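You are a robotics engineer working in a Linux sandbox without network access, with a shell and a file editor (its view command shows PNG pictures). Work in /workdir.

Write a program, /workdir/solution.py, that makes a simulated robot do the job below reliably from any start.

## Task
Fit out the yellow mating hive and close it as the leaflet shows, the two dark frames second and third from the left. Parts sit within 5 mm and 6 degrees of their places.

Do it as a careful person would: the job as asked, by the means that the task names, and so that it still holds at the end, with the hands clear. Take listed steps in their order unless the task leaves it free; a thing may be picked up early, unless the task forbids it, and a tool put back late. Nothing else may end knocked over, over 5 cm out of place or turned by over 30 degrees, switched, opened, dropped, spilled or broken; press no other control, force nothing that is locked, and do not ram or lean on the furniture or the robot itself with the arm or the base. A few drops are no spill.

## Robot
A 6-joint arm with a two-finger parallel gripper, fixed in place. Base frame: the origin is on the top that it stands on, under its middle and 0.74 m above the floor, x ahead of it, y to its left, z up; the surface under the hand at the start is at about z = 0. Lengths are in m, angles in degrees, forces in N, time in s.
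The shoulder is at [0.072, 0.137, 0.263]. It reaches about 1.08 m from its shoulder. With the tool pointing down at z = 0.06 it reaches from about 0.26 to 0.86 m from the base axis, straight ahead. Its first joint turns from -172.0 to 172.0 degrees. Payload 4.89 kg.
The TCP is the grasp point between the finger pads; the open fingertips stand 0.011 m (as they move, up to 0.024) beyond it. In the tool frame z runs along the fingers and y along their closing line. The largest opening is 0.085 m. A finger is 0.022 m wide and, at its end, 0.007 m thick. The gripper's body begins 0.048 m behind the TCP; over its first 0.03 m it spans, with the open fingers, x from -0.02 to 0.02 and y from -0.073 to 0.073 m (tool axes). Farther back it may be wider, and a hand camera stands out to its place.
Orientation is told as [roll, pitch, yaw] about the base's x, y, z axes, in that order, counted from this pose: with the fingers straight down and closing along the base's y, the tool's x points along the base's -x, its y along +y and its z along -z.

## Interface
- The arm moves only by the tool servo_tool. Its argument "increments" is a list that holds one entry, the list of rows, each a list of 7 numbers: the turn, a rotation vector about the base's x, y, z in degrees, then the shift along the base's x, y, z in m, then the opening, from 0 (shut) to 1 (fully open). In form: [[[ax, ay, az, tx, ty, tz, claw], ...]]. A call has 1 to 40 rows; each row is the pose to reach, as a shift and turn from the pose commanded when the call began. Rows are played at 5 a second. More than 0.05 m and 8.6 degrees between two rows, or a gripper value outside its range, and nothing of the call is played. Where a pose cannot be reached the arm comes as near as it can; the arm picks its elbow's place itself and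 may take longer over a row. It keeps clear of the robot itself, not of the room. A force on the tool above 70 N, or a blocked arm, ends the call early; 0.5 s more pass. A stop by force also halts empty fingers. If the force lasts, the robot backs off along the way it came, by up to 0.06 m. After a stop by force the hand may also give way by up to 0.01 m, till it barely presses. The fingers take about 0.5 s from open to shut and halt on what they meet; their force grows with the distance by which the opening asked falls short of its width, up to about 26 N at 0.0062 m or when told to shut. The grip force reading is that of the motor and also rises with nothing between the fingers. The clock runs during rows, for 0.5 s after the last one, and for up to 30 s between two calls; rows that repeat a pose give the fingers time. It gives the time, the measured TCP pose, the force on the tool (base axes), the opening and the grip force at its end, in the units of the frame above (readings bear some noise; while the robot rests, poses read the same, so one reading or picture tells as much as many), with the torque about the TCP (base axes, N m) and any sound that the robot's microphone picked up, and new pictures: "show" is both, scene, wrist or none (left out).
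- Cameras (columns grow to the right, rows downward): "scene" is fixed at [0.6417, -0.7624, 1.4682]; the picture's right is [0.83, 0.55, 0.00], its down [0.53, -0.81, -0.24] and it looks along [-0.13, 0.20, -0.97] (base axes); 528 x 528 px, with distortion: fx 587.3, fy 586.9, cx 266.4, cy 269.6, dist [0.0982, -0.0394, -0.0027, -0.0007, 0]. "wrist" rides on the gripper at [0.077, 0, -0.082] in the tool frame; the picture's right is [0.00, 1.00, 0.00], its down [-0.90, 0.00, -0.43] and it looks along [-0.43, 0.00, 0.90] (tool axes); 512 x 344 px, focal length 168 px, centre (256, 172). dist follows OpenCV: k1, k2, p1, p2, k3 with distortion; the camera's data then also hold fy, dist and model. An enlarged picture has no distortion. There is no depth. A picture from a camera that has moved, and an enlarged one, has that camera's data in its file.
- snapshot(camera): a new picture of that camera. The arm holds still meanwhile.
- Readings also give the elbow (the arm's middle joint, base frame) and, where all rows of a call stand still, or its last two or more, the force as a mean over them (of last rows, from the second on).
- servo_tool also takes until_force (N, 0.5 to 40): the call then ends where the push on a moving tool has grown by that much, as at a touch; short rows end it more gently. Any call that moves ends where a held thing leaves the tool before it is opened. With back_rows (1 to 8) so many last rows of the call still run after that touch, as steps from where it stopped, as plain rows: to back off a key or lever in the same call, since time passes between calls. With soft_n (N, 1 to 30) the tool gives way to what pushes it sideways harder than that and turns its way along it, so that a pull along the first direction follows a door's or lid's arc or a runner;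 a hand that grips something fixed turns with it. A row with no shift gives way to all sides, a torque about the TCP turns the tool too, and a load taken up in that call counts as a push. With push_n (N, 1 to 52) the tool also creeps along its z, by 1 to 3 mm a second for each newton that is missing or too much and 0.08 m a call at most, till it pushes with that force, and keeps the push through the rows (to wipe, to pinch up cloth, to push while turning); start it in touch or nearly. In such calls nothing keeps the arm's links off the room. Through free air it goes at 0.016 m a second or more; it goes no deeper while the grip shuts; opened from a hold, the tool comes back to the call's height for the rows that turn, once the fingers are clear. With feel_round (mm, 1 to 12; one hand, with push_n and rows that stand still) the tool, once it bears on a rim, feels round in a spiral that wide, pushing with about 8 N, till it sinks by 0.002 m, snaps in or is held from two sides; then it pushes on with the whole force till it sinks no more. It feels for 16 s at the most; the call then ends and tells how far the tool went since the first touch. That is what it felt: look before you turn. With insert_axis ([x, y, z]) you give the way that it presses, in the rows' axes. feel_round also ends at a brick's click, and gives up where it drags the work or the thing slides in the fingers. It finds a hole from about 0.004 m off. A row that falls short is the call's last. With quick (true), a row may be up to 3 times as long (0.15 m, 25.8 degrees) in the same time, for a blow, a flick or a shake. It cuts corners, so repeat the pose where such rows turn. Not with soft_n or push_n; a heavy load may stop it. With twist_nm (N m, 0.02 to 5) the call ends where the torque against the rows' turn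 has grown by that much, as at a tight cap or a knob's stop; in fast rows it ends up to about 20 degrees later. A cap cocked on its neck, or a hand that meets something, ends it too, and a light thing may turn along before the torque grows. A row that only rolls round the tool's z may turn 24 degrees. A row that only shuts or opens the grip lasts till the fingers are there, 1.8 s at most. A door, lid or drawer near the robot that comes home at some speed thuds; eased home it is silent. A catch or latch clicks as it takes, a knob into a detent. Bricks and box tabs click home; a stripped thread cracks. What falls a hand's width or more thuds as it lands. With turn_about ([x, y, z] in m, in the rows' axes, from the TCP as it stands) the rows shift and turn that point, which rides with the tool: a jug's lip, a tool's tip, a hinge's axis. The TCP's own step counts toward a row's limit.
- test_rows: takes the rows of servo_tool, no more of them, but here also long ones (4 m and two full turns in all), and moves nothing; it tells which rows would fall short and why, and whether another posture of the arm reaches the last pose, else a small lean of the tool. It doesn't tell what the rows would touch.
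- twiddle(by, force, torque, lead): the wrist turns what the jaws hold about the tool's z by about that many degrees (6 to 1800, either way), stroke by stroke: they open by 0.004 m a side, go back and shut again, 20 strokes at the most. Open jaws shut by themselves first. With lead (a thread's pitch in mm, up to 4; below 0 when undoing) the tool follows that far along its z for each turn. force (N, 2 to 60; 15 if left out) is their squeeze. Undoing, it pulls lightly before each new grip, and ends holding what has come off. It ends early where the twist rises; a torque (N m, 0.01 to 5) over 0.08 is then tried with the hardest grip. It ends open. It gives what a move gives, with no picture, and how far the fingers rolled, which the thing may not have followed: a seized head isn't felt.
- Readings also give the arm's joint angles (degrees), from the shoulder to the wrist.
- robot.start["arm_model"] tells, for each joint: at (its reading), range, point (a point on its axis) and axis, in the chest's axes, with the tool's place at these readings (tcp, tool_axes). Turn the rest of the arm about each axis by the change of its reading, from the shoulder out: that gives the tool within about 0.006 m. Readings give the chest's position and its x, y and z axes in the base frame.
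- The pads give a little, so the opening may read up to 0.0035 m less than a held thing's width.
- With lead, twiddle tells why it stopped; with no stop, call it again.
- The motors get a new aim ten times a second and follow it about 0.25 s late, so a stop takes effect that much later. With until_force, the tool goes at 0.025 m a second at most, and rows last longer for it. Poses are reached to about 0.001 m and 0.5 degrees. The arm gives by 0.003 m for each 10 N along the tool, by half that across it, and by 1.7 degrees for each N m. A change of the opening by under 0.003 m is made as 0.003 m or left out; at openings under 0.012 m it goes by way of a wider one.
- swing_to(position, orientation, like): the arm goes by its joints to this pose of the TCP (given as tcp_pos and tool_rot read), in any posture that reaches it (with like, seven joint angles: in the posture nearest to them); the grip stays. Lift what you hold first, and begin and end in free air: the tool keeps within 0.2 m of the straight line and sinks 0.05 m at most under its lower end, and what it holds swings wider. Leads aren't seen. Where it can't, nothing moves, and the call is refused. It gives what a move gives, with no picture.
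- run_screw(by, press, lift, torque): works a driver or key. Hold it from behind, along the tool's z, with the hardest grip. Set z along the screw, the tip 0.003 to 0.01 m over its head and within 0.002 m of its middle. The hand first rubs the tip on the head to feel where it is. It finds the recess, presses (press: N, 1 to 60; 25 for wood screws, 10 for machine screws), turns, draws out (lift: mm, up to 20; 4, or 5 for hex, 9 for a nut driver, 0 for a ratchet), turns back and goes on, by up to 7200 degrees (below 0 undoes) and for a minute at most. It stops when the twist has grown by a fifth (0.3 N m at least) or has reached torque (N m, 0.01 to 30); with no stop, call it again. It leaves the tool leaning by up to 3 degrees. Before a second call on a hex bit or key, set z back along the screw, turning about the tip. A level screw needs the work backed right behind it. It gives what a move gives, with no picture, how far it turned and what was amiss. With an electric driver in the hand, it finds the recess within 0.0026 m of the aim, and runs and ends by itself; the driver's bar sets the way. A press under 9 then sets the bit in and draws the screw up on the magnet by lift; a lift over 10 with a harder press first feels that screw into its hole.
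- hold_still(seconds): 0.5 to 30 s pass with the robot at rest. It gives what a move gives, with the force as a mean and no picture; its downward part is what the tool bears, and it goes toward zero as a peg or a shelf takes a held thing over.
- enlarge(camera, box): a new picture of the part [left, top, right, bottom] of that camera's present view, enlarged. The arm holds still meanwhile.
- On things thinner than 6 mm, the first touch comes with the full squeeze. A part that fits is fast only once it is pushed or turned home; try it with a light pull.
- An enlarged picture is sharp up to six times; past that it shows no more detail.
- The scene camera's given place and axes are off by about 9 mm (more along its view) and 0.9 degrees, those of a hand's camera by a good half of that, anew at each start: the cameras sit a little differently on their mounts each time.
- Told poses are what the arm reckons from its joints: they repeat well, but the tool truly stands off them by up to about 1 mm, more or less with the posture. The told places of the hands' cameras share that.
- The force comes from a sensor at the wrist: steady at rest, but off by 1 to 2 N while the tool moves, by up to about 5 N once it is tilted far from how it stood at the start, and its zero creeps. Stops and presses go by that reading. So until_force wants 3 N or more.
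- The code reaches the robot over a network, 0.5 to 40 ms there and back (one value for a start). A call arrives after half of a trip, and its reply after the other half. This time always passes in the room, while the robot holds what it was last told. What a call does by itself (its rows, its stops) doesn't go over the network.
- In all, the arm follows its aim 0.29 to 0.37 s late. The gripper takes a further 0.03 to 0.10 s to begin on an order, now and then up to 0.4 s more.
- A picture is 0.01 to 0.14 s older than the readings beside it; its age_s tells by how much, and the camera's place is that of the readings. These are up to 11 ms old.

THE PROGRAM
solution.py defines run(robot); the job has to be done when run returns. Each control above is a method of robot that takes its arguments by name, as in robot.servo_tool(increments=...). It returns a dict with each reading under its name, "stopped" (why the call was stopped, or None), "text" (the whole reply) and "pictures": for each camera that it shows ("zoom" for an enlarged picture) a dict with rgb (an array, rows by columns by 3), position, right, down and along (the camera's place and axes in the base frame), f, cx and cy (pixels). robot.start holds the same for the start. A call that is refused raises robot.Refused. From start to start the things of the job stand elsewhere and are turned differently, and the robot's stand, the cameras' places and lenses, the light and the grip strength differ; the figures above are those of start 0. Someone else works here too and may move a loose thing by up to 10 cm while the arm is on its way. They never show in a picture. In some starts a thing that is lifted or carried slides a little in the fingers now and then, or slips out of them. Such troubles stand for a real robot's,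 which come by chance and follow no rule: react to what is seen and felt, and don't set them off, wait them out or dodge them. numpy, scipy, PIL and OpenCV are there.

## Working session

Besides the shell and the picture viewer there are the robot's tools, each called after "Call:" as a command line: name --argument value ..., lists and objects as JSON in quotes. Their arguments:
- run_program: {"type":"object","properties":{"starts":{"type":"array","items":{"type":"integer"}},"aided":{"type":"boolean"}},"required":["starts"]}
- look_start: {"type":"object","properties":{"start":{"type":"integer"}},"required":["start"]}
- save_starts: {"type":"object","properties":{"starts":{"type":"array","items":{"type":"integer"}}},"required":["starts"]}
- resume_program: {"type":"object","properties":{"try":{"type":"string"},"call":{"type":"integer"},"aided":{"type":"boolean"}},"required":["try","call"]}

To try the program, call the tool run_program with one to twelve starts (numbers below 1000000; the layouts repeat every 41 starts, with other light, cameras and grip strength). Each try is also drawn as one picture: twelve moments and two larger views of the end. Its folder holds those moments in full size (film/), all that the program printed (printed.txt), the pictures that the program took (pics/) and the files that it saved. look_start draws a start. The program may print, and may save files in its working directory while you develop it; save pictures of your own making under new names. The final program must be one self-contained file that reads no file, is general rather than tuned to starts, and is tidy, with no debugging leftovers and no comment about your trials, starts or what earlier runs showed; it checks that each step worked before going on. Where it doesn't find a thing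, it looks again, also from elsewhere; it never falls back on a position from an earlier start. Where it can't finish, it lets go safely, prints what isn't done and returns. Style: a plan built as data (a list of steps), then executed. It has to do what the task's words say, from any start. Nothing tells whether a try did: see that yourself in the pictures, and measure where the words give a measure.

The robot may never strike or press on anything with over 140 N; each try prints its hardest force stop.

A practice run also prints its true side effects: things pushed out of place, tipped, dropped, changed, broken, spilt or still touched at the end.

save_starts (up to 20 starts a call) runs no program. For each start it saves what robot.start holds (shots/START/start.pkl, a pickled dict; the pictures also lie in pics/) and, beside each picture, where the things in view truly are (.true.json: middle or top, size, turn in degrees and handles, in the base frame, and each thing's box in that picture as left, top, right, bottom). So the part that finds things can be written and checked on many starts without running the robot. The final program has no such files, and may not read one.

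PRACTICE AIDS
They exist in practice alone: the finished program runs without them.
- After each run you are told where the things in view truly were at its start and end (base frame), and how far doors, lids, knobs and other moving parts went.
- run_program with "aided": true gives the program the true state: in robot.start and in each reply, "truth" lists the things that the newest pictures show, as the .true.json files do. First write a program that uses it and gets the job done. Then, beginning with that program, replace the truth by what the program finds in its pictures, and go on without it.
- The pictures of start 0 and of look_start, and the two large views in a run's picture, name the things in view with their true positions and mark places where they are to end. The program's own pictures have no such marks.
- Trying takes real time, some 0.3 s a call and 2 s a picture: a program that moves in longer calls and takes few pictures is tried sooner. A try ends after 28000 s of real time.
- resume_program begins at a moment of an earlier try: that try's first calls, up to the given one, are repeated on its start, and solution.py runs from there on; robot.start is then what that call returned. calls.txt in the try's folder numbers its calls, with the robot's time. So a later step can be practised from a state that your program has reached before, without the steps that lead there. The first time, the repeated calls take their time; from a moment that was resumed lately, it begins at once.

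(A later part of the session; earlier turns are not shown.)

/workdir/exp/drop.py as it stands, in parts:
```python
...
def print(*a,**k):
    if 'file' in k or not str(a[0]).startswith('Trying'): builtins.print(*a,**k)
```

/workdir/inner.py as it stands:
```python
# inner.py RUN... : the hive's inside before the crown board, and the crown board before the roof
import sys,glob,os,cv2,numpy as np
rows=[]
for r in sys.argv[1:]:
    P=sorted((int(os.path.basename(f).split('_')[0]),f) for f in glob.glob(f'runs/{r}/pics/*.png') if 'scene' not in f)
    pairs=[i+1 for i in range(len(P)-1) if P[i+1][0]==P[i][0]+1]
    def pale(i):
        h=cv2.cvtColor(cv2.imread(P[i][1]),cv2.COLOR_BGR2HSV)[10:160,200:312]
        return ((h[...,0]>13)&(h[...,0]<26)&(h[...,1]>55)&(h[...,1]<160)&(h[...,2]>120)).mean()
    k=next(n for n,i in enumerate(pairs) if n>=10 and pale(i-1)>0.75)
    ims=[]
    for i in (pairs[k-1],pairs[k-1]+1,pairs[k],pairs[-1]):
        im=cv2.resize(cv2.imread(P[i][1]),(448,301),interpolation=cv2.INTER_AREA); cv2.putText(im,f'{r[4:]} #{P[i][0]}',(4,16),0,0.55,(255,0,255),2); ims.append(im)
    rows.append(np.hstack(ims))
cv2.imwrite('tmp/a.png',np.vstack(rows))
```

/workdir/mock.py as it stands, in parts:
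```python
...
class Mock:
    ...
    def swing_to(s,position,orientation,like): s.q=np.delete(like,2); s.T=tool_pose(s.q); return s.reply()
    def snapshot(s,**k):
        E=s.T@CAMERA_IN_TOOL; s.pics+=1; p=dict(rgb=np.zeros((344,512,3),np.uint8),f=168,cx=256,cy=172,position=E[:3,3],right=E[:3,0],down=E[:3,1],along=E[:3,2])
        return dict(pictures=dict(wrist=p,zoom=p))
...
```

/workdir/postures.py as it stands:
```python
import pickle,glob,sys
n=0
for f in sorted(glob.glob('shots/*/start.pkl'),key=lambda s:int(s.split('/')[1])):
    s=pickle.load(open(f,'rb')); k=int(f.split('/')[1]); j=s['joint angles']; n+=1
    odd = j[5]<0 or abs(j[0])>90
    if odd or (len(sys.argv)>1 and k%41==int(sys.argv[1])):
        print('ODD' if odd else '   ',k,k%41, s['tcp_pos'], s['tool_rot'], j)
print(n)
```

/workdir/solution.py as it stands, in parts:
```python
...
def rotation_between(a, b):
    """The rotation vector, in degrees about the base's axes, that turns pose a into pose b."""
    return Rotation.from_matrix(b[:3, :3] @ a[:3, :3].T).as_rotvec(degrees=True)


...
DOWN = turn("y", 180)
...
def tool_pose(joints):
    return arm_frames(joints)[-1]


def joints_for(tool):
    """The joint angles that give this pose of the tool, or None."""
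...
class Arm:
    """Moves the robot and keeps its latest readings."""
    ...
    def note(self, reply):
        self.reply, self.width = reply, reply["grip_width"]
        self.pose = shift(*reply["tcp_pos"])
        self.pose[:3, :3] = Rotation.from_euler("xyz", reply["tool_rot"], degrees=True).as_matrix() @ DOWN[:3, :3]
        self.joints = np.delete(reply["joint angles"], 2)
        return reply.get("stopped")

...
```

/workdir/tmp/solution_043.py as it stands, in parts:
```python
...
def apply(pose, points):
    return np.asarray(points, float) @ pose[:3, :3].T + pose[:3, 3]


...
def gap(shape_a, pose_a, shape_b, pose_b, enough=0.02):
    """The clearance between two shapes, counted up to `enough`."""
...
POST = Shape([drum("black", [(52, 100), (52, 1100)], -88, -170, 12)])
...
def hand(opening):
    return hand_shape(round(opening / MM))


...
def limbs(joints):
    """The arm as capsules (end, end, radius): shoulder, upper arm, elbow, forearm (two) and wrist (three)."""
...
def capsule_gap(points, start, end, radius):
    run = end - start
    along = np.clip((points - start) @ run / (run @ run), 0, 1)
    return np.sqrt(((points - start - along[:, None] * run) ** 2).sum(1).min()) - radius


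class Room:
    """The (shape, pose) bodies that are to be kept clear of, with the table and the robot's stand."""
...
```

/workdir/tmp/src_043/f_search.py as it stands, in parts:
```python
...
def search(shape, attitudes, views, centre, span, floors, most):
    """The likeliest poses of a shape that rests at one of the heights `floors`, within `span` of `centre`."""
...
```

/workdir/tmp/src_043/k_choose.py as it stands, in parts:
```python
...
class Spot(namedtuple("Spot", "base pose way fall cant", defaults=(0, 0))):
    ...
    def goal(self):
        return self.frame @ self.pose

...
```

Call:
save_starts --starts '[1025,1026,1027,1028,1029,1030,1031,1032,1033,1034,1035,1036,1037,1038,1039,1040,1041,1042,1043,1044]'

```text
shots/1025: start.pkl, pics/000_scene.true.json, pics/000_wrist.true.json
shots/1026: start.pkl, pics/000_scene.true.json, pics/000_wrist.true.json
shots/1027: start.pkl, pics/000_scene.true.json, pics/000_wrist.true.json
shots/1028: start.pkl, pics/000_scene.true.json, pics/000_wrist.true.json
shots/1029: start.pkl, pics/000_scene.true.json, pics/000_wrist.true.json
shots/1030: start.pkl, pics/000_scene.true.json, pics/000_wrist.true.json
shots/1031: start.pkl, pics/000_scene.true.json, pics/000_wrist.true.json
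shots/1032: start.pkl, pics/000_scene.true.json, pics/000_wrist.true.json
shots/1033: start.pkl, pics/000_scene.true.json, pics/000_wrist.true.json
shots/1034: start.pkl, pics/000_scene.true.json, pics/000_wrist.true.json
shots/1035: start.pkl, pics/000_scene.true.json, pics/000_wrist.true.json
shots/1036: start.pkl, pics/000_scene.true.json, pics/000_wrist.true.json
shots/1037: start.pkl, pics/000_scene.true.json, pics/000_wrist.true.json
shots/1038: start.pkl, pics/000_scene.true.json, pics/000_wrist.true.json
shots/1039: start.pkl, pics/000_scene.true.json, pics/000_wrist.true.json
shots/1040: start.pkl, pics/000_scene.true.json, pics/000_wrist.true.json
shots/1041: start.pkl, pics/000_scene.true.json, pics/000_wrist.true.json
shots/1042: start.pkl, pics/000_scene.true.json, pics/000_wrist.true.json
shots/1043: start.pkl, pics/000_scene.true.json, pics/000_wrist.true.json
shots/1044: start.pkl, pics/000_scene.true.json, pics/000_wrist.true.json
```

Call:
save_starts --starts '[1045,1046,1047,1048,1049,1050,1051,1052,1053,1054,1055,1056,1057,1058,1059,1060,1061,1062,1063,1066]'

```text
shots/1045: start.pkl, pics/000_scene.true.json, pics/000_wrist.true.json
shots/1046: start.pkl, pics/000_scene.true.json, pics/000_wrist.true.json
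shots/1047: start.pkl, pics/000_scene.true.json, pics/000_wrist.true.json
shots/1048: start.pkl, pics/000_scene.true.json, pics/000_wrist.true.json
shots/1049: start.pkl, pics/000_scene.true.json, pics/000_wrist.true.json
shots/1050: start.pkl, pics/000_scene.true.json, pics/000_wrist.true.json
shots/1051: start.pkl, pics/000_scene.true.json, pics/000_wrist.true.json
shots/1052: start.pkl, pics/000_scene.true.json, pics/000_wrist.true.json
shots/1053: start.pkl, pics/000_scene.true.json, pics/000_wrist.true.json
shots/1054: start.pkl, pics/000_scene.true.json, pics/000_wrist.true.json
shots/1055: start.pkl, pics/000_scene.true.json, pics/000_wrist.true.json
shots/1056: start.pkl, pics/000_scene.true.json, pics/000_wrist.true.json
shots/1057: start.pkl, pics/000_scene.true.json, pics/000_wrist.true.json
shots/1058: start.pkl, pics/000_scene.true.json, pics/000_wrist.true.json
shots/1059: start.pkl, pics/000_scene.true.json, pics/000_wrist.true.json
shots/1060: start.pkl, pics/000_scene.true.json, pics/000_wrist.true.json
shots/1061: start.pkl, pics/000_scene.true.json, pics/000_wrist.true.json
shots/1062: start.pkl, pics/000_scene.true.json, pics/000_wrist.true.json
shots/1063: start.pkl, pics/000_scene.true.json, pics/000_wrist.true.json
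shots/1066: start.pkl, pics/000_scene.true.json, pics/000_wrist.true.json
```

Call:
save_starts --starts '[1067,1068,1069,1070,1071,1072,1073,1074,1075,1076,1077,1078,1079,1080,1081,1082,1083,1084,1085,1086]'

```text
shots/1067: start.pkl, pics/000_scene.true.json, pics/000_wrist.true.json
shots/1068: start.pkl, pics/000_scene.true.json, pics/000_wrist.true.json
shots/1069: start.pkl, pics/000_scene.true.json, pics/000_wrist.true.json
shots/1070: start.pkl, pics/000_scene.true.json, pics/000_wrist.true.json
shots/1071: start.pkl, pics/000_scene.true.json, pics/000_wrist.true.json
shots/1072: start.pkl, pics/000_scene.true.json, pics/000_wrist.true.json
shots/1073: start.pkl, pics/000_scene.true.json, pics/000_wrist.true.json
shots/1074: start.pkl, pics/000_scene.true.json, pics/000_wrist.true.json
shots/1075: start.pkl, pics/000_scene.true.json, pics/000_wrist.true.json
shots/1076: start.pkl, pics/000_scene.true.json, pics/000_wrist.true.json
shots/1077: start.pkl, pics/000_scene.true.json, pics/000_wrist.true.json
shots/1078: start.pkl, pics/000_scene.true.json, pics/000_wrist.true.json
shots/1079: start.pkl, pics/000_scene.true.json, pics/000_wrist.true.json
shots/1080: start.pkl, pics/000_scene.true.json, pics/000_wrist.true.json
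shots/1081: start.pkl, pics/000_scene.true.json, pics/000_wrist.true.json
shots/1082: start.pkl, pics/000_scene.true.json, pics/000_wrist.true.json
shots/1083: start.pkl, pics/000_scene.true.json, pics/000_wrist.true.json
shots/1084: start.pkl, pics/000_scene.true.json, pics/000_wrist.true.json
shots/1085: start.pkl, pics/000_scene.true.json, pics/000_wrist.true.json
shots/1086: start.pkl, pics/000_scene.true.json, pics/000_wrist.true.json
```

Call:
save_starts --starts '[1087,1088,1089,1090,1091,1092,1093,1094,1095,1096,1097,1098,1099,1100,1101,1102,1103,1104,1107,1108]'

```text
shots/1087: start.pkl, pics/000_scene.true.json, pics/000_wrist.true.json
shots/1088: start.pkl, pics/000_scene.true.json, pics/000_wrist.true.json
shots/1089: start.pkl, pics/000_scene.true.json, pics/000_wrist.true.json
shots/1090: start.pkl, pics/000_scene.true.json, pics/000_wrist.true.json
shots/1091: start.pkl, pics/000_scene.true.json, pics/000_wrist.true.json
shots/1092: start.pkl, pics/000_scene.true.json, pics/000_wrist.true.json
shots/1093: start.pkl, pics/000_scene.true.json, pics/000_wrist.true.json
shots/1094: start.pkl, pics/000_scene.true.json, pics/000_wrist.true.json
shots/1095: start.pkl, pics/000_scene.true.json, pics/000_wrist.true.json
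shots/1096: start.pkl, pics/000_scene.true.json, pics/000_wrist.true.json
shots/1097: start.pkl, pics/000_scene.true.json, pics/000_wrist.true.json
shots/1098: start.pkl, pics/000_scene.true.json, pics/000_wrist.true.json
shots/1099: start.pkl, pics/000_scene.true.json, pics/000_wrist.true.json
shots/1100: start.pkl, pics/000_scene.true.json, pics/000_wrist.true.json
shots/1101: start.pkl, pics/000_scene.true.json, pics/000_wrist.true.json
shots/1102: start.pkl, pics/000_scene.true.json, pics/000_wrist.true.json
shots/1103: start.pkl, pics/000_scene.true.json, pics/000_wrist.true.json
shots/1104: start.pkl, pics/000_scene.true.json, pics/000_wrist.true.json
shots/1107: start.pkl, pics/000_scene.true.json, pics/000_wrist.true.json
shots/1108: start.pkl, pics/000_scene.true.json, pics/000_wrist.true.json
```

```bash
cd /workdir && python postures.py
```

```text
ODD 1 1 [0.4881, 0.3758, 0.3799] [0.0, -0.1, 0.1] [27.7, 38.1, 0.0, 48.3, 266.5, -90.1, -152.4]
ODD 36 36 [0.4229, -0.2146, 0.3805] [0.1, 0.0, 0.1] [167.9, -93.4, 0.0, 82.3, -11.1, 90.1, 167.8]
188
```

```bash
cd /workdir && sed -i "s/    k=next(n for n,i in enumerate(pairs) if n>=10 and pale(i-1)>0.75)/    k=next((n for n,i in enumerate(pairs) if n>=10 and pale(i-1)>0.75),None) or next(n for n,i in enumerate(pairs) if n>=10 and pale(i-1)>0.55)/" inner.py && python inner.py 045_start33 045_start34 045_start35 045_start37 045_start38
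```

```text
(no output)
```

View /workdir/tmp/a.png

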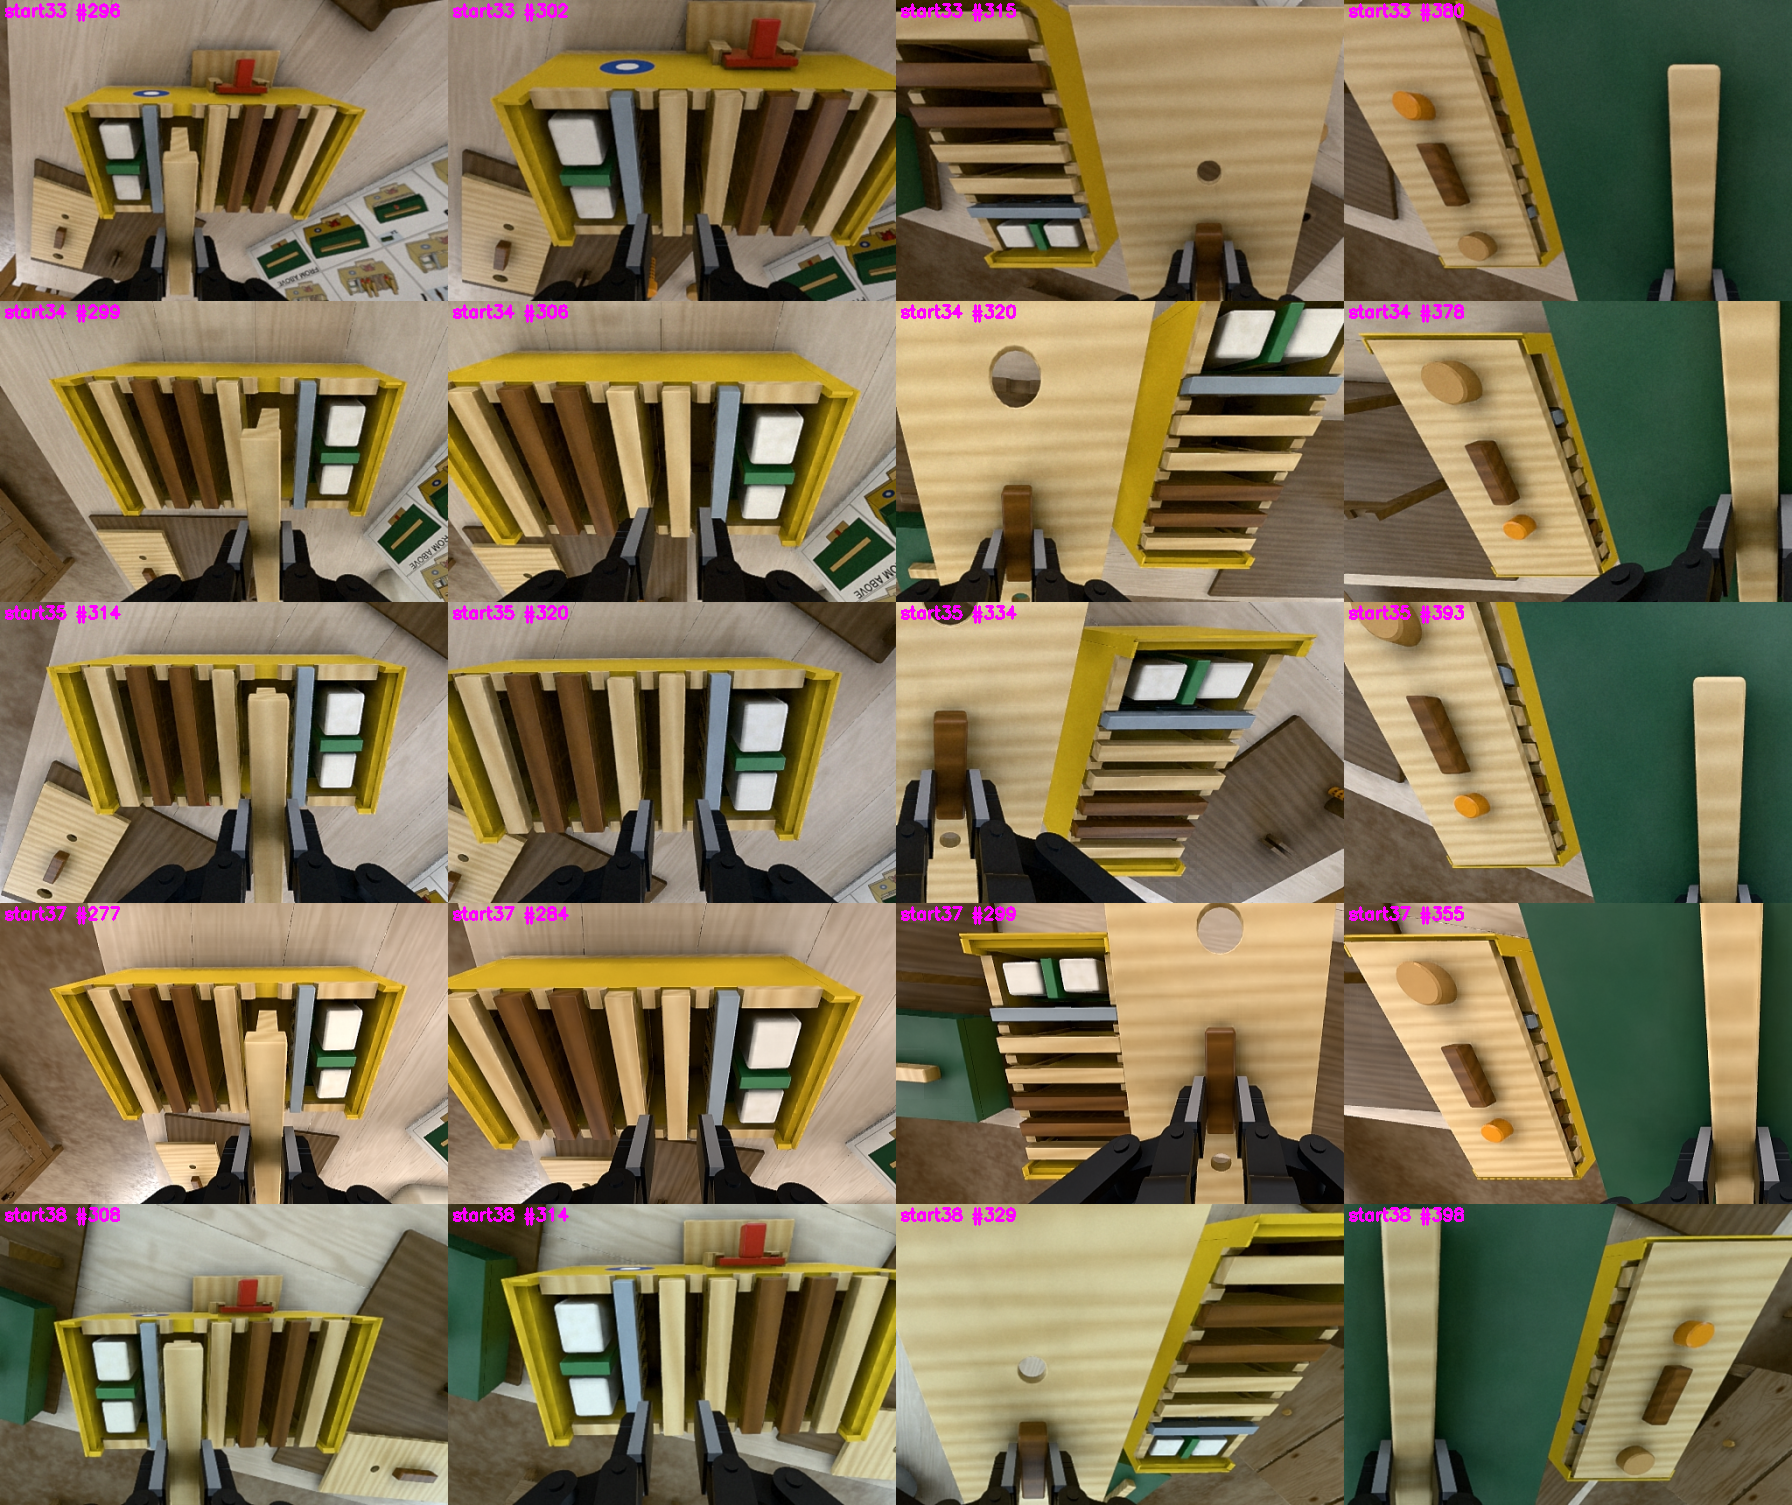

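View /workdir/runs/045_start36/film/11_7s.png

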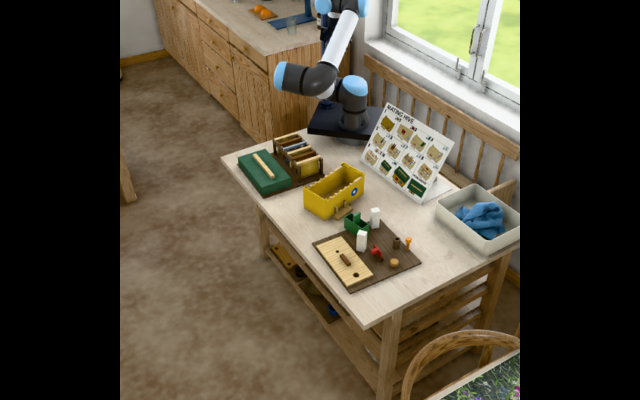

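```bash
cd /workdir && cat build.py && ls exp && cat > exp/probe36.py <<'EOF'


def run(robot):
    arm = Arm(robot)

    def go(joints):
        pose = tool_pose(joints)
        orientation = Rotation.from_matrix((pose @ DOWN)[:3, :3]).as_euler("xyz", degrees=True)
        try:
            reply = robot.swing_to(position=pose[:3, 3].tolist(), orientation=orientation.tolist(), like=np.insert(joints, 2, 0).tolist())
            arm.note(reply)
            print("go", np.round(joints), "->", arm.joints, reply["stopped"], reply["ft_force"], reply["text"].split("\n")[0][:150])
            return not reply["stopped"]
        except robot.Refused as r:
            print("go", np.round(joints), "REFUSED", r)
            return False

    go(joints_for(arm.pose))
    start = arm.joints.copy()
    candle = np.array([start[0], -8, 10, 60, 90, 90])
    mid = np.array([start[0], -55, 45, -10, 90, 120])
    for a, b in ((start, mid), (mid, candle - [0, 12, 0, 0, 0, 0])):
        for j in np.linspace(a, b, 5)[1:]:
            if not go(j):
                return
    robot.snapshot(camera="scene")
    robot.snapshot(camera="wrist")
    rows = []
    for base in np.arange(start[0] - 4, 90, -4):
        p = tool_pose([base, *arm.joints[1:]])
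        rows.append([*rotation_between(arm.pose, p), *(p - arm.pose)[:3, 3], 1.0])
    print(robot.test_rows(increments=[np.array(rows).tolist()])["text"])
EOF
python build.py exp/probe36.py && tail -5 solution.py
```

```text
# build.py [tail.py ...]: src modules (+ dev tails) -> solution.py
import glob,sys
txt=''.join(open(f).read() for f in sorted(glob.glob('/workdir/src/*.py')))
for f in sys.argv[1:]: txt+='\n\n'+open(f).read()
open('/workdir/solution.py','w').write(txt); compile(txt,'solution.py','exec'); print(txt.count('\n'),'lines')
base.py
drop.py
drop2.py
drop3.py
e1.py
e2.py
e3.py
e4.py
e5.py
e6.py
log.py
probe.py
rel.py
s1.py
selfcol.py
2052 lines
    rows = []
    for base in np.arange(start[0] - 4, 90, -4):
        p = tool_pose([base, *arm.joints[1:]])
        rows.append([*rotation_between(arm.pose, p), *(p - arm.pose)[:3, 3], 1.0])
    print(robot.test_rows(increments=[np.array(rows).tolist()])["text"])
```

```bash
cd /workdir && cat exp/selfcol.py | head -40; cat > t80.py <<'EOF'
import sys; sys.path.insert(0,'tmp')
from solution_043 import *
room=Room([(POST,np.eye(4))])
def gaps(j):
    caps=limbs(j); wire=room.wires[0]
    g=[capsule_gap(wire,*c) for c in caps]
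    tool=tool_pose(j)
    h=gap(hand(0.085),tool,POST,np.eye(4),0.2)
    own=min(capsule_gap(apply(tool,hand(0.085).wire),*c) for c in caps[:5])
    return np.round(np.array(g+[h,own])*1000).astype(int), tool[:3,3].round(2)
W=[[167.9,-93.4,82.3,-11.1,90,167.8],[168,-55,45,-10,90,120],[168,-25,12,77,150,90],[168,-8,10,92,150,90],[139,0,10,100,150,90],[110,0,10,100,150,90],[90,0,80,80,90,90]]
for a,b in zip(W,W[1:]):
    for j in np.linspace(a,b,5)[1:]: print(j.round(),*gaps(j))
EOF
python t80.py
```

```text
import pickle
def run(robot):
    arm=Arm(robot); rng=np.random.default_rng(0); out=[]; U=rng.uniform
    for n in range(480):
        f=n%4
        lift,bend=U(-30,40),U(90,152); pitch=U(-40,40); w=[lift+bend-pitch,U(55,125),U(-165,165)]
        if f==0: a=np.array([-90,lift,bend,*w]); b=a.copy(); b[0]=-135
        elif f==1: a=np.array([U(20,110),0,bend-20,*w]); a[3]=bend-20-pitch; b=a+[0,-45,20,-25,0,0]
        elif f==2: a=np.array([U(-90,60),lift*.5+5,115,0,*w[1:]]); a[3]=a[1]+115-pitch; b=a+[0,-10,50,40,0,0]
        else: a=np.array([U(-60,30),U(0,30),U(70,120),0,U(20,160),w[2]]); a[3]=a[1]+a[2]; b=a+[0,0,0,rng.choice([-150,110]),0,0]
        Q=np.vstack([np.linspace(arm.joints,a,9)[1:],np.linspace(a,b,33)[1:]])
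        rows=[[*rotation_between(arm.pose,tool_pose(q)),*(tool_pose(q)-arm.pose)[:3,3],1.0] for q in Q]
        try: t=robot.test_rows(increments=[np.array(rows).tolist()])['text']
        except robot.Refused as e: t='REFUSED '+str(e)
        out.append((f,Q,t))
        if n<4: print(f,t[:500])
    pickle.dump(out,open('self.pkl','wb'))
[168. -84.  73. -11.  90. 156.] [ 26  37 427 489 517 533 413 433 200  37] [ 0.42 -0.21  0.45]
[168. -74.  64. -11.  90. 144.] [ 26  37 414 476 503 518 398 418 200  38] [ 0.4  -0.21  0.52]
[168. -65.  54. -10.  90. 132.] [ 26  37 389 453 478 491 372 392 200  38] [ 0.38 -0.2   0.59]
[168. -55.  45. -10.  90. 120.] [ 27  37 353 420 443 454 335 354 200  38] [ 0.34 -0.2   0.65]
[168. -48.  37.  12. 105. 112.] [ 27  37 319 388 414 424 314 310 200  39] [ 0.25 -0.11  0.76]
[168. -40.  28.  34. 120. 105.] [ 27  37 279 352 381 389 305 284 138  36] [ 0.19 -0.04  0.9 ]
[168. -32.  20.  55. 135.  98.] [ 27  37 235 312 343 350 305 279 185  27] [0.18 0.01 1.03]
[168. -25.  12.  77. 150.  90.] [ 27  37 187 270 303 306 306 289 200   9] [0.22 0.04 1.13]
[168. -21.  12.  81. 150.  90.] [ 27  37 159 246 261 252 253 242 184  11] [0.17 0.05 1.15]
[168. -16.  11.  84. 150.  90.] [ 27  37 130 222 221 198 199 196 138  12] [0.11 0.07 1.16]
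[168. -12.  10.  88. 150.  90.] [ 27  37 100 200 182 143 145 152  89  14] [0.06 0.08 1.17]
[168.  -8.  10.  92. 150.  90.] [ 27  37  71 170 146  88  92 109  74  16] [0.   0.09 1.18]
[161.  -6.  10.  94. 150.  90.] [  9  22  39 151 128  44  51  76  91  16] [-0.01  0.11  1.18]
[154.  -4.  10.  96. 150.  90.] [ -7  10  11 140 117   8  20  47 116  17] [-0.02  0.13  1.18]
[146.  -2.  10.  98. 150.  90.] [-18   3 -12 141 117   1  14  36 146  18] [-0.03  0.15  1.18]
[139.   0.  10. 100. 150.  90.] [-22   0 -20 143 124  27  38  45 177  19] [-0.03  0.18  1.17]
[132.   0.  10. 100. 150.  90.] [-18   2 -18 143 131  47  56  58 192  19] [-0.01  0.19  1.17]
[124.   0.  10. 100. 150.  90.] [ -7  11  -9 143 137  68  74  74 200  19] [0.02 0.2  1.17]
[117.   0.  10. 100. 150.  90.] [  8  23   3 143 143  89  93  92 200  19] [0.04 0.2  1.17]
[110.   0.  10. 100. 150.  90.] [ 26  37  17 144 148 110 112 110 200  19] [0.07 0.2  1.17]
[105.   0.  28.  95. 135.  90.] [ 39  47  27 144 217 235 228 255 200  43] [-0.    0.37  1.06]
[100.   0.  45.  90. 120.  90.] [ 53  59  39 144 288 346 331 397 200  63] [-0.04  0.49  0.89]
[ 95.   0.  62.  85. 105.  90.] [ 67  70  50 145 344 430 411 511 200  80] [-0.06  0.52  0.69]
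[90.  0. 80. 80. 90. 90.] [ 80  82  62 145 379 482 460 580 200  96] [-0.07  0.49  0.51]
```

```bash
cd /workdir && cat > exp/probe36.py <<'EOF'


def run(robot):
    arm = Arm(robot)

    def go(joints):
        pose = tool_pose(joints)
        orientation = Rotation.from_matrix((pose @ DOWN)[:3, :3]).as_euler("xyz", degrees=True)
        try:
            reply = robot.swing_to(position=pose[:3, 3].tolist(), orientation=orientation.tolist(), like=np.insert(joints, 2, 0).tolist())
            arm.note(reply)
            print("go", np.round(joints), "->", arm.joints, reply["stopped"], reply["ft_force"], reply["text"].split("\n")[0][:150])
            return not reply["stopped"]
        except robot.Refused as r:
            print("go", np.round(joints), "REFUSED", r)
            return False

    def test(goal, n=20):
        rows = []
        for q in np.linspace(arm.joints, goal, n + 1)[1:]:
            p = tool_pose(q)
            rows.append([*rotation_between(arm.pose, p), *(p - arm.pose)[:3, 3], 1.0])
        print("test", arm.joints, goal, robot.test_rows(increments=[np.array(rows).tolist()])["text"])

    go(joints_for(arm.pose))
    test([90, *arm.joints[1:]])
    W = [arm.joints.copy(), [168, -55, 45, -10, 90, 120], [168, -25, 20, 85, 140, 90], [168, -14, 20, 96, 140, 90]]
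    for a, b in zip(W, W[1:]):
        for j in np.linspace(a, b, 4)[1:]:
            if not go(j):
                return
        test([90, *arm.joints[1:]])
    robot.snapshot(camera="scene")
    robot.snapshot(camera="wrist")
    for base in (160, 155, 150, 145, 140):
        if not go([base, -14 * (base - 139) / 29, 20, 100, 140, 90]):
            break
    test([90, *arm.joints[1:]])
    robot.snapshot(camera="scene")
EOF
python build.py exp/probe36.py
```

```text
2059 lines
```

Call:
run_program --starts '[36]' --aided true

```text
start 36: the program ran to its end; ended at 13 s after 21 calls; force stops 0; side effects: none; picture: runs/052_start36/film.png
truly, at the start (base frame, m): mating hive body middle [0.567, 0.02, 0.059], turned 149.0 degrees; pale wax frame middle [0.245, -0.296, 0.06], turned 42.0 degrees; dark comb frame middle [0.378, -0.174, 0.06], turned 42.0 degrees; dark comb frame middle [0.278, -0.266, 0.06], turned 42.0 degrees; pale wax frame middle [0.345, -0.205, 0.06], turned 42.0 degrees; pale wax frame middle [0.411, -0.144, 0.06], turned 42.0 degrees; bee candy block middle [0.688, 0.201, 0.053], turned -152.0 degrees; bee candy block middle [0.833, 0.171, 0.053], turned -9.0 degrees; entrance slide middle [0.871, 0.229, 0.032], turned 41.0 degrees; hive feeder middle [0.736, 0.134, 0.056], turned -34.0 degrees; queen excluder middle [0.312, -0.235, 0.057], turned 42.0 degrees; crown board middle [0.91, 0.117, 0.019], turned 41.0 degrees; queen cage middle [0.794, 0.347, 0.037], turned 26.0 degrees; feed hole cork middle [0.89, 0.306, 0.019], turned 125.0 degrees; hive roof middle [0.446, -0.35, 0.039], turned 42.0 degrees; frame board middle [0.389, -0.287, 0.049], turned 42.0 degrees
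truly, at the end (base frame, m): mating hive body middle [0.567, 0.02, 0.059], turned 149.0 degrees; pale wax frame middle [0.245, -0.296, 0.06], turned 42.0 degrees; dark comb frame middle [0.378, -0.174, 0.06], turned 42.0 degrees; dark comb frame middle [0.278, -0.266, 0.06], turned 42.0 degrees; pale wax frame middle [0.345, -0.205, 0.06], turned 42.0 degrees; pale wax frame middle [0.411, -0.144, 0.06], turned 42.0 degrees; bee candy block middle [0.688, 0.201, 0.053], turned -152.0 degrees; bee candy block middle [0.833, 0.171, 0.053], turned -9.0 degrees; entrance slide middle [0.871, 0.229, 0.032], turned 41.0 degrees; hive feeder middle [0.736, 0.134, 0.056], turned -34.0 degrees; queen excluder middle [0.312, -0.235, 0.057], turned 42.0 degrees; crown board middle [0.91, 0.117, 0.019], turned 41.0 degrees; queen cage middle [0.794, 0.347, 0.037], turned 26.0 degrees; feed hole cork middle [0.89, 0.306, 0.019], turned 125.0 degrees; hive roof middle [0.446, -0.35, 0.039], turned 42.0 degrees
-0.1, 0.0, -0.3] time: 2.3
go [168. -55.  45. -10.  90. 120.] -> [168.  -55.1  45.1  -9.9  90.  120. ] None [0.2, -0.4, 0.4] time: 3.6
test [168.  -55.1  45.1  -9.9  90.  120. ] [90, np.float64(-55.1), np.float64(45.1), np.float64(-9.9), np.float64(90.0), np.float64(120.0)] would fall short: row 4, 5, 6, 7, 8, 9, 10, 11, 12, 13, 14, 15, 16, 17, 18, 19, 20 (row 4: the arm would meet the robot's body; short by 0.023 m and 4.0 degrees; no clear posture reaches the last pose from here)
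go [168. -45.  37.  22. 107. 110.] -> [168.1 -44.9  36.6  21.5 106.6 110.1] None [-0.1, -0.5, 0.3] time: 5.1
go [168. -35.  28.  53. 123. 100.] -> [168.2 -34.9  28.2  53.3 123.3 100. ] None [0.3, 0.2, -0.1] time: 6.5
go [168. -25.  20.  85. 140.  90.] -> [168.2 -24.4  18.7  83.7 139.9  90.5] None [1.1, 1.0, -1.3] time: 8.0
test [168.2 -24.4  18.7  83.7 139.9  90.5] [90, np.float64(-24.4), np.float64(18.7), np.float64(83.7), np.float64(139.9), np.float64(90.5)] would fall short: row 4, 5, 6, 7, 8, 9, 10, 11, 12, 13, 14, 15, 16, 17, 18, 19, 20 (row 4: the arm would meet the robot's body; short by 0.004 m and 3.0 degrees; another posture of the arm reaches the last pose)
go [168. -21.  20.  89. 140.  90.] -> [167.9 -20.9  19.2  87.9 140.   90.2] None [0.8, 1.5, -1.5] time: 8.9
go [168. -18.  20.  92. 140.  90.] -> [167.9 -17.4  19.5  91.8 139.9  90.2] None [0.4, 0.7, -1.2] time: 9.8
go [168. -14.  20.  96. 140.  90.] -> [168.  -13.8  19.6  95.5 140.   90.2] None [1.0, 1.0, -1.5] time: 10.7
test [168.  -13.8  19.6  95.5 140.   90.2] [90, np.float64(-13.8), np.float64(19.6), np.float64(95.5), np.float64(140.0), np.float64(90.2)] would fall short: row 4, 5, 6, 7, 8, 9, 10, 11, 12, 13, 14, 15, 16, 17, 18, 19, 20 (row 4: the arm would meet the robot's body; short by 0.004 m and 2.0 degrees; no clear posture reaches the last pose from here)
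go [160. -10.  20. 100. 140.  90.] -> [157.3 -10.3  19.5  98.9 137.5  90.2] None [0.6, 1.0, -1.7] time: 11.7
go [155.  -8.  20. 100. 140.  90.] -> [156.   -7.9  20.8 100.8 141.1  89.9] None [1.3, 1.3, -1.9] time: 12.7
go [150.  -5.  20. 100. 140.  90.] REFUSED it found no way there; nothing moved
test [156.   -7.9  20.8 100.8 141.1  89.9] [90, np.float64(-7.9), np.float64(20.8), np.float64(100.8), np.float64(141.1), np.float64(89.9)] would fall short: row 1, 2, 3, 4, 5, 6, 7, 8, 9, 10, 11, 12, 13, 14, 15, 16, 17, 18, 19, 20 (row 1: the arm would meet the robot's body; short by 0.008 m and 2.0 degrees; another posture of the arm reaches the last pose)
```

```bash
cd /workdir && head -8 runs/052_start36/printed.txt | cut -c1-420; ls runs/052_start36/pics; ls runs | tail -12; python - <<'EOF'
import cv2,numpy as np,glob
fs=sorted(glob.glob('/workdir/runs/052_start36/pics/*scene.png'))
ims=[cv2.resize(cv2.imread(f)[0:240,150:400],None,fx=2.5,fy=2.5,interpolation=cv2.INTER_CUBIC) for f in fs]
cv2.imwrite('/workdir/tmp/a.png',np.hstack(ims))
EOF
```

```text
go [-49. -12. 110.  98.  90. -49.] REFUSED it found no way there; nothing moved
test [167.9 -93.4  82.3 -11.1  90.1 167.8] [90, np.float64(-93.4), np.float64(82.3), np.float64(-11.1), np.float64(90.1), np.float64(167.8)] would fall short: row 4, 5, 6, 7, 8, 9, 10, 11, 12, 13, 14, 15, 16, 17, 18, 19, 20 (row 4: the arm would meet the robot's body; short by 0.029 m and 4.0 degrees; no clear posture reaches the last pose from here; it does with the tool turned by [16.0, 25.0, 0.0] degrees about the
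go [168. -81.  70. -11.  90. 152.] -> [167.8 -80.6  69.9 -10.8  90.3 151.7] None [-0.3, 0.0, -0.2] time: 1.2
go [168. -68.  57. -10.  90. 136.] -> [168.1 -67.9  57.5 -10.2  89.8 136. ] None [-0.1, 0.0, -0.3] time: 2.3
go [168. -55.  45. -10.  90. 120.] -> [168.  -55.1  45.1  -9.9  90.  120. ] None [0.2, -0.4, 0.4] time: 3.6
test [168.  -55.1  45.1  -9.9  90.  120. ] [90, np.float64(-55.1), np.float64(45.1), np.float64(-9.9), np.float64(90.0), np.float64(120.0)] would fall short: row 4, 5, 6, 7, 8, 9, 10, 11, 12, 13, 14, 15, 16, 17, 18, 19, 20 (row 4: the arm would meet the robot's body; short by 0.023 m and 4.0 degrees; no clear posture reaches the last pose from here)
go [168. -45.  37.  22. 107. 110.] -> [168.1 -44.9  36.6  21.5 106.6 110.1] None [-0.1, -0.5, 0.3] time: 5.1
go [168. -35.  28.  53. 123. 100.] -> [168.2 -34.9  28.2  53.3 123.3 100. ] None [0.3, 0.2, -0.1] time: 6.5
000_scene.json
000_scene.png
000_wrist.json
000_wrist.png
017_scene.json
017_scene.png
018_wrist.json
018_wrist.png
023_scene.json
023_scene.png
044_start28
044_start29
044_start30
044_start31
044_start32
045_start33
045_start34
045_start35
045_start36
045_start37
045_start38
052_start36
```

View /workdir/tmp/a.png

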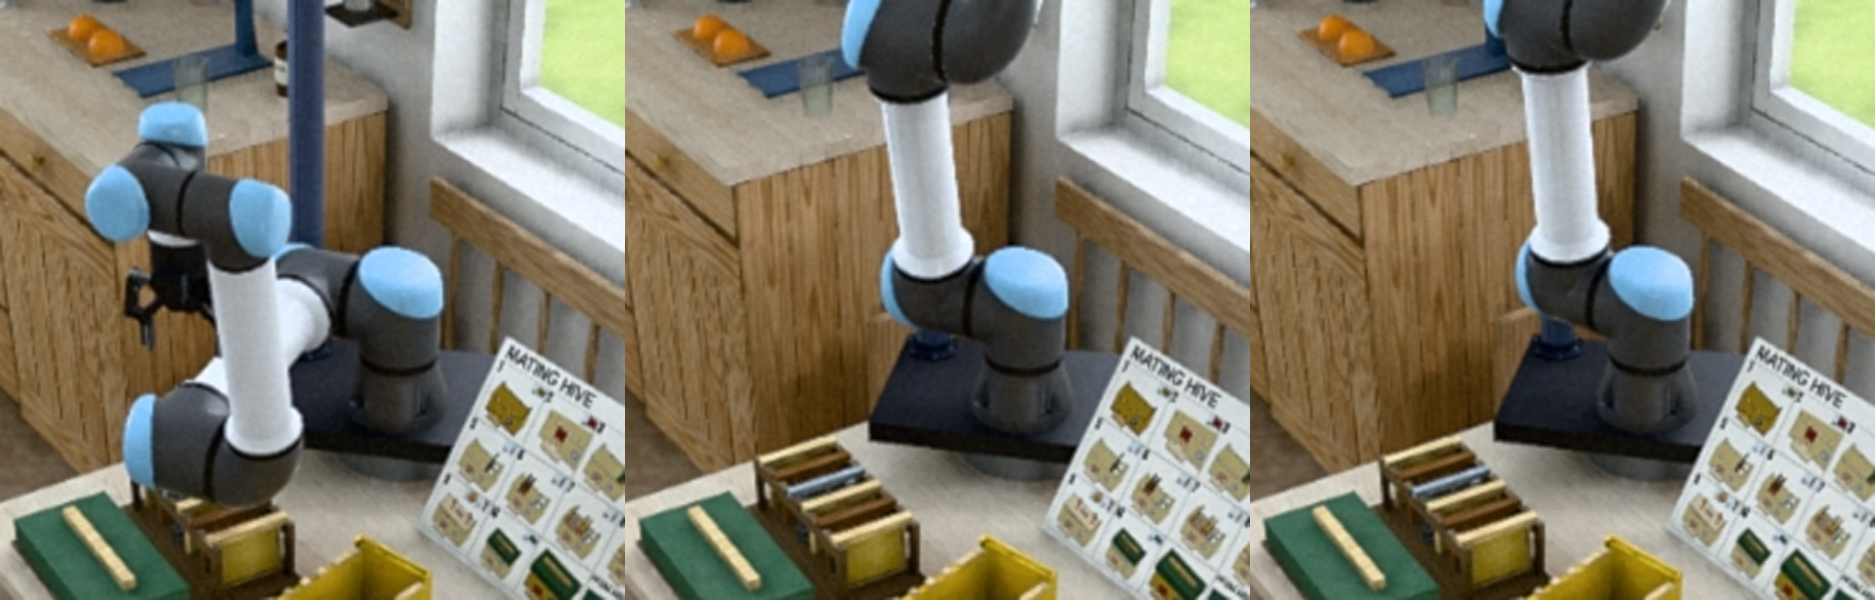

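```bash
cd /workdir && cat > exp/probe36.py <<'EOF'


def run(robot):
    arm = Arm(robot)

    def go(joints, like=True):
        pose = tool_pose(joints)
        orientation = Rotation.from_matrix((pose @ DOWN)[:3, :3]).as_euler("xyz", degrees=True)
        try:
            extra = dict(like=np.insert(joints, 2, 0).tolist()) if like else {}
            reply = robot.swing_to(position=pose[:3, 3].tolist(), orientation=orientation.tolist(), **extra)
            arm.note(reply)
            print("go", np.round(joints), "->", arm.joints, reply["stopped"])
            return not reply["stopped"]
        except robot.Refused as r:
            print("go", np.round(joints), "REFUSED", r)
            return False

    def test(via, goal):
        rows = []
        Q = np.vstack([np.linspace(arm.joints, via, 11)[1:], np.linspace(via, goal, 31)[1:]])
        for q in Q:
            p = tool_pose(q)
            rows.append([*rotation_between(arm.pose, p), *(p - arm.pose)[:3, 3], 1.0])
        text = robot.test_rows(increments=[np.array(rows).tolist()])["text"]
        import re
        m = re.search(r"\(row (\d+): ([^;]*)", text)
        print("test", via, goal[0], (Q[int(m[1]) - 1].round(), m[2]) if m else text)

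    W = [arm.joints.copy(), [168, -55, 45, -10, 90, 120], [168, -25, 20, 85, 140, 90], [168, -14, 20, 96, 140, 90]]
    for a, b in zip(W, W[1:]):
        for j in np.linspace(a, b, 4)[1:]:
            if not go(j):
                return
    for lift in (-5, 0, 5, 15, 30):
        via = [168, lift, 20, 110 + lift, 140, 90]
        test(via, [138, *via[1:]])
        test(via, [198, *via[1:]])
    for base in (120, 90, 40, 0, -60, -160):
        for lift in (-14, 0):
            go([base, lift, 20, 110 + lift, 140, 90])
EOF
python build.py exp/probe36.py
```

```text
2061 lines
```

Call:
run_program --starts '[36]' --aided true

```text
start 36: the program ran to its end; ended at 11 s after 31 calls; force stops 0; side effects: none; picture: runs/053_start36/film.png
truly, at the start (base frame, m): mating hive body middle [0.567, 0.02, 0.059], turned 149.0 degrees; pale wax frame middle [0.245, -0.296, 0.06], turned 42.0 degrees; dark comb frame middle [0.378, -0.174, 0.06], turned 42.0 degrees; dark comb frame middle [0.278, -0.266, 0.06], turned 42.0 degrees; pale wax frame middle [0.345, -0.205, 0.06], turned 42.0 degrees; pale wax frame middle [0.411, -0.144, 0.06], turned 42.0 degrees; bee candy block middle [0.688, 0.201, 0.053], turned -152.0 degrees; bee candy block middle [0.833, 0.171, 0.053], turned -9.0 degrees; entrance slide middle [0.871, 0.229, 0.032], turned 41.0 degrees; hive feeder middle [0.736, 0.134, 0.056], turned -34.0 degrees; queen excluder middle [0.312, -0.235, 0.057], turned 42.0 degrees; crown board middle [0.91, 0.117, 0.019], turned 41.0 degrees; queen cage middle [0.794, 0.347, 0.037], turned 26.0 degrees; feed hole cork middle [0.89, 0.306, 0.019], turned 125.0 degrees; hive roof middle [0.446, -0.35, 0.039], turned 42.0 degrees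; frame board middle [0.389, -0.287, 0.049], turned 42.0 degrees
truly, at the end (base frame, m): mating hive body middle [0.567, 0.02, 0.059], turned 149.0 degrees; pale wax frame middle [0.245, -0.296, 0.06], turned 42.0 degrees; dark comb frame middle [0.378, -0.174, 0.06], turned 42.0 degrees; dark comb frame middle [0.278, -0.266, 0.06], turned 42.0 degrees; pale wax frame middle [0.345, -0.205, 0.06], turned 42.0 degrees; pale wax frame middle [0.411, -0.144, 0.06], turned 42.0 degrees; bee candy block middle [0.688, 0.201, 0.053], turned -152.0 degrees; bee candy block middle [0.833, 0.171, 0.053], turned -9.0 degrees; entrance slide middle [0.871, 0.229, 0.032], turned 41.0 degrees; hive feeder middle [0.736, 0.134, 0.056], turned -34.0 degrees; queen excluder middle [0.312, -0.235, 0.057], turned 42.0 degrees; crown board middle [0.91, 0.117, 0.019], turned 41.0 degrees; queen cage middle [0.794, 0.347, 0.037], turned 26.0 degrees; feed hole cork middle [0.89, 0.306, 0.019], turned 125.0 degrees; hive roof middle [0.446, -0.35, 0.039], turned 42.0 degrees
] -> [168.  -34.6  27.7  52.7 123.2 100.1] None
go [168. -25.  20.  85. 140.  90.] -> [167.9 -24.4  18.6  83.7 140.   90.7] None
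go [168. -21.  20.  89. 140.  90.] -> [168.1 -21.2  19.8  88.5 140.1  90.2] None
go [168. -18.  20.  92. 140.  90.] -> [168.1 -17.6  19.9  92.3 140.1  90.2] None
go [168. -14.  20.  96. 140.  90.] -> [168.  -14.1  20.   95.9 139.9  90.1] None
test [168, -5, 20, 105, 140, 90] 138 (array([152.,  -5.,  20., 105., 140.,  90.]), "the arm would meet the robot's body")
test [168, -5, 20, 105, 140, 90] 198 (array([173.,  -5.,  20., 105., 140.,  90.]), 'joint 1 at its end (1 is at the shoulder)')
test [168, 0, 20, 110, 140, 90] 138 (array([163.,   0.,  20., 110., 140.,  90.]), "the arm would meet the robot's body")
test [168, 0, 20, 110, 140, 90] 198 (array([172.,   0.,  20., 110., 140.,  90.]), 'joint 1 at its end (1 is at the shoulder)')
test [168, 5, 20, 115, 140, 90] 138 (array([168.,   3.,  20., 113., 140.,  90.]), "the arm would meet the robot's body")
test [168, 5, 20, 115, 140, 90] 198 (array([168.,   3.,  20., 113., 140.,  90.]), "the arm would meet the robot's body")
test [168, 15, 20, 125, 140, 90] 138 (array([168.,   3.,  20., 113., 140.,  90.]), "the arm would meet the robot's body")
test [168, 15, 20, 125, 140, 90] 198 (array([168.,   3.,  20., 113., 140.,  90.]), "the arm would meet the robot's body")
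test [168, 30, 20, 140, 140, 90] 138 (array([168.,   4.,  20., 114., 140.,  90.]), "the arm would meet the robot's body")
test [168, 30, 20, 140, 140, 90] 198 (array([168.,   4.,  20., 114., 140.,  90.]), "the arm would meet the robot's body")
go [120 -14  20  96 140  90] REFUSED it found no way there; nothing moved
go [120   0  20 110 140  90] REFUSED it found no way there; nothing moved
go [ 90 -14  20  96 140  90] REFUSED it found no way there; nothing moved
go [ 90   0  20 110 140  90] REFUSED it found no way there; nothing moved
go [ 40 -14  20  96 140  90] REFUSED it found no way there; nothing moved
go [ 40   0  20 110 140  90] REFUSED it found no way there; nothing moved
go [  0 -14  20  96 140  90] REFUSED it found no way there; nothing moved
go [  0   0  20 110 140  90] REFUSED it found no way there; nothing moved
go [-60 -14  20  96 140  90] REFUSED it found no way there; nothing moved
go [-60   0  20 110 140  90] REFUSED it found no way there; nothing moved
go [-160  -14   20   96  140   90] REFUSED it found no way there; nothing moved
go [-160    0   20  110  140   90] REFUSED it found no way there; nothing moved
```

```bash
cd /workdir && cat $(ls -d runs/*_start36 | tail -1)/printed.txt | cut -c1-250; cp tmp/solution_043.py solution.py
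```

```text
go [168. -81.  70. -11.  90. 152.] -> [167.8 -80.6  69.8 -10.9  90.3 151.8] None
go [168. -68.  57. -10.  90. 136.] -> [168.  -67.8  57.5 -10.3  89.9 136.3] None
go [168. -55.  45. -10.  90. 120.] -> [167.9 -55.   45.  -10.1  90.1 119.7] None
go [168. -45.  37.  22. 107. 110.] -> [168.2 -44.8  36.4  21.4 106.5 110.4] None
go [168. -35.  28.  53. 123. 100.] -> [168.  -34.6  27.7  52.7 123.2 100.1] None
go [168. -25.  20.  85. 140.  90.] -> [167.9 -24.4  18.6  83.7 140.   90.7] None
go [168. -21.  20.  89. 140.  90.] -> [168.1 -21.2  19.8  88.5 140.1  90.2] None
go [168. -18.  20.  92. 140.  90.] -> [168.1 -17.6  19.9  92.3 140.1  90.2] None
go [168. -14.  20.  96. 140.  90.] -> [168.  -14.1  20.   95.9 139.9  90.1] None
test [168, -5, 20, 105, 140, 90] 138 (array([152.,  -5.,  20., 105., 140.,  90.]), "the arm would meet the robot's body")
test [168, -5, 20, 105, 140, 90] 198 (array([173.,  -5.,  20., 105., 140.,  90.]), 'joint 1 at its end (1 is at the shoulder)')
test [168, 0, 20, 110, 140, 90] 138 (array([163.,   0.,  20., 110., 140.,  90.]), "the arm would meet the robot's body")
test [168, 0, 20, 110, 140, 90] 198 (array([172.,   0.,  20., 110., 140.,  90.]), 'joint 1 at its end (1 is at the shoulder)')
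test [168, 5, 20, 115, 140, 90] 138 (array([168.,   3.,  20., 113., 140.,  90.]), "the arm would meet the robot's body")
test [168, 5, 20, 115, 140, 90] 198 (array([168.,   3.,  20., 113., 140.,  90.]), "the arm would meet the robot's body")
test [168, 15, 20, 125, 140, 90] 138 (array([168.,   3.,  20., 113., 140.,  90.]), "the arm would meet the robot's body")
test [168, 15, 20, 125, 140, 90] 198 (array([168.,   3.,  20., 113., 140.,  90.]), "the arm would meet the robot's body")
test [168, 30, 20, 140, 140, 90] 138 (array([168.,   4.,  20., 114., 140.,  90.]), "the arm would meet the robot's body")
test [168, 30, 20, 140, 140, 90] 198 (array([168.,   4.,  20., 114., 140.,  90.]), "the arm would meet the robot's body")
go [120 -14  20  96 140  90] REFUSED it found no way there; nothing moved
go [120   0  20 110 140  90] REFUSED it found no way there; nothing moved
go [ 90 -14  20  96 140  90] REFUSED it found no way there; nothing moved
go [ 90   0  20 110 140  90] REFUSED it found no way there; nothing moved
go [ 40 -14  20  96 140  90] REFUSED it found no way there; nothing moved
go [ 40   0  20 110 140  90] REFUSED it found no way there; nothing moved
go [  0 -14  20  96 140  90] REFUSED it found no way there; nothing moved
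go [  0   0  20 110 140  90] REFUSED it found no way there; nothing moved
go [-60 -14  20  96 140  90] REFUSED it found no way there; nothing moved
go [-60   0  20 110 140  90] REFUSED it found no way there; nothing moved
go [-160  -14   20   96  140   90] REFUSED it found no way there; nothing moved
go [-160    0   20  110  140   90] REFUSED it found no way there; nothing moved
```

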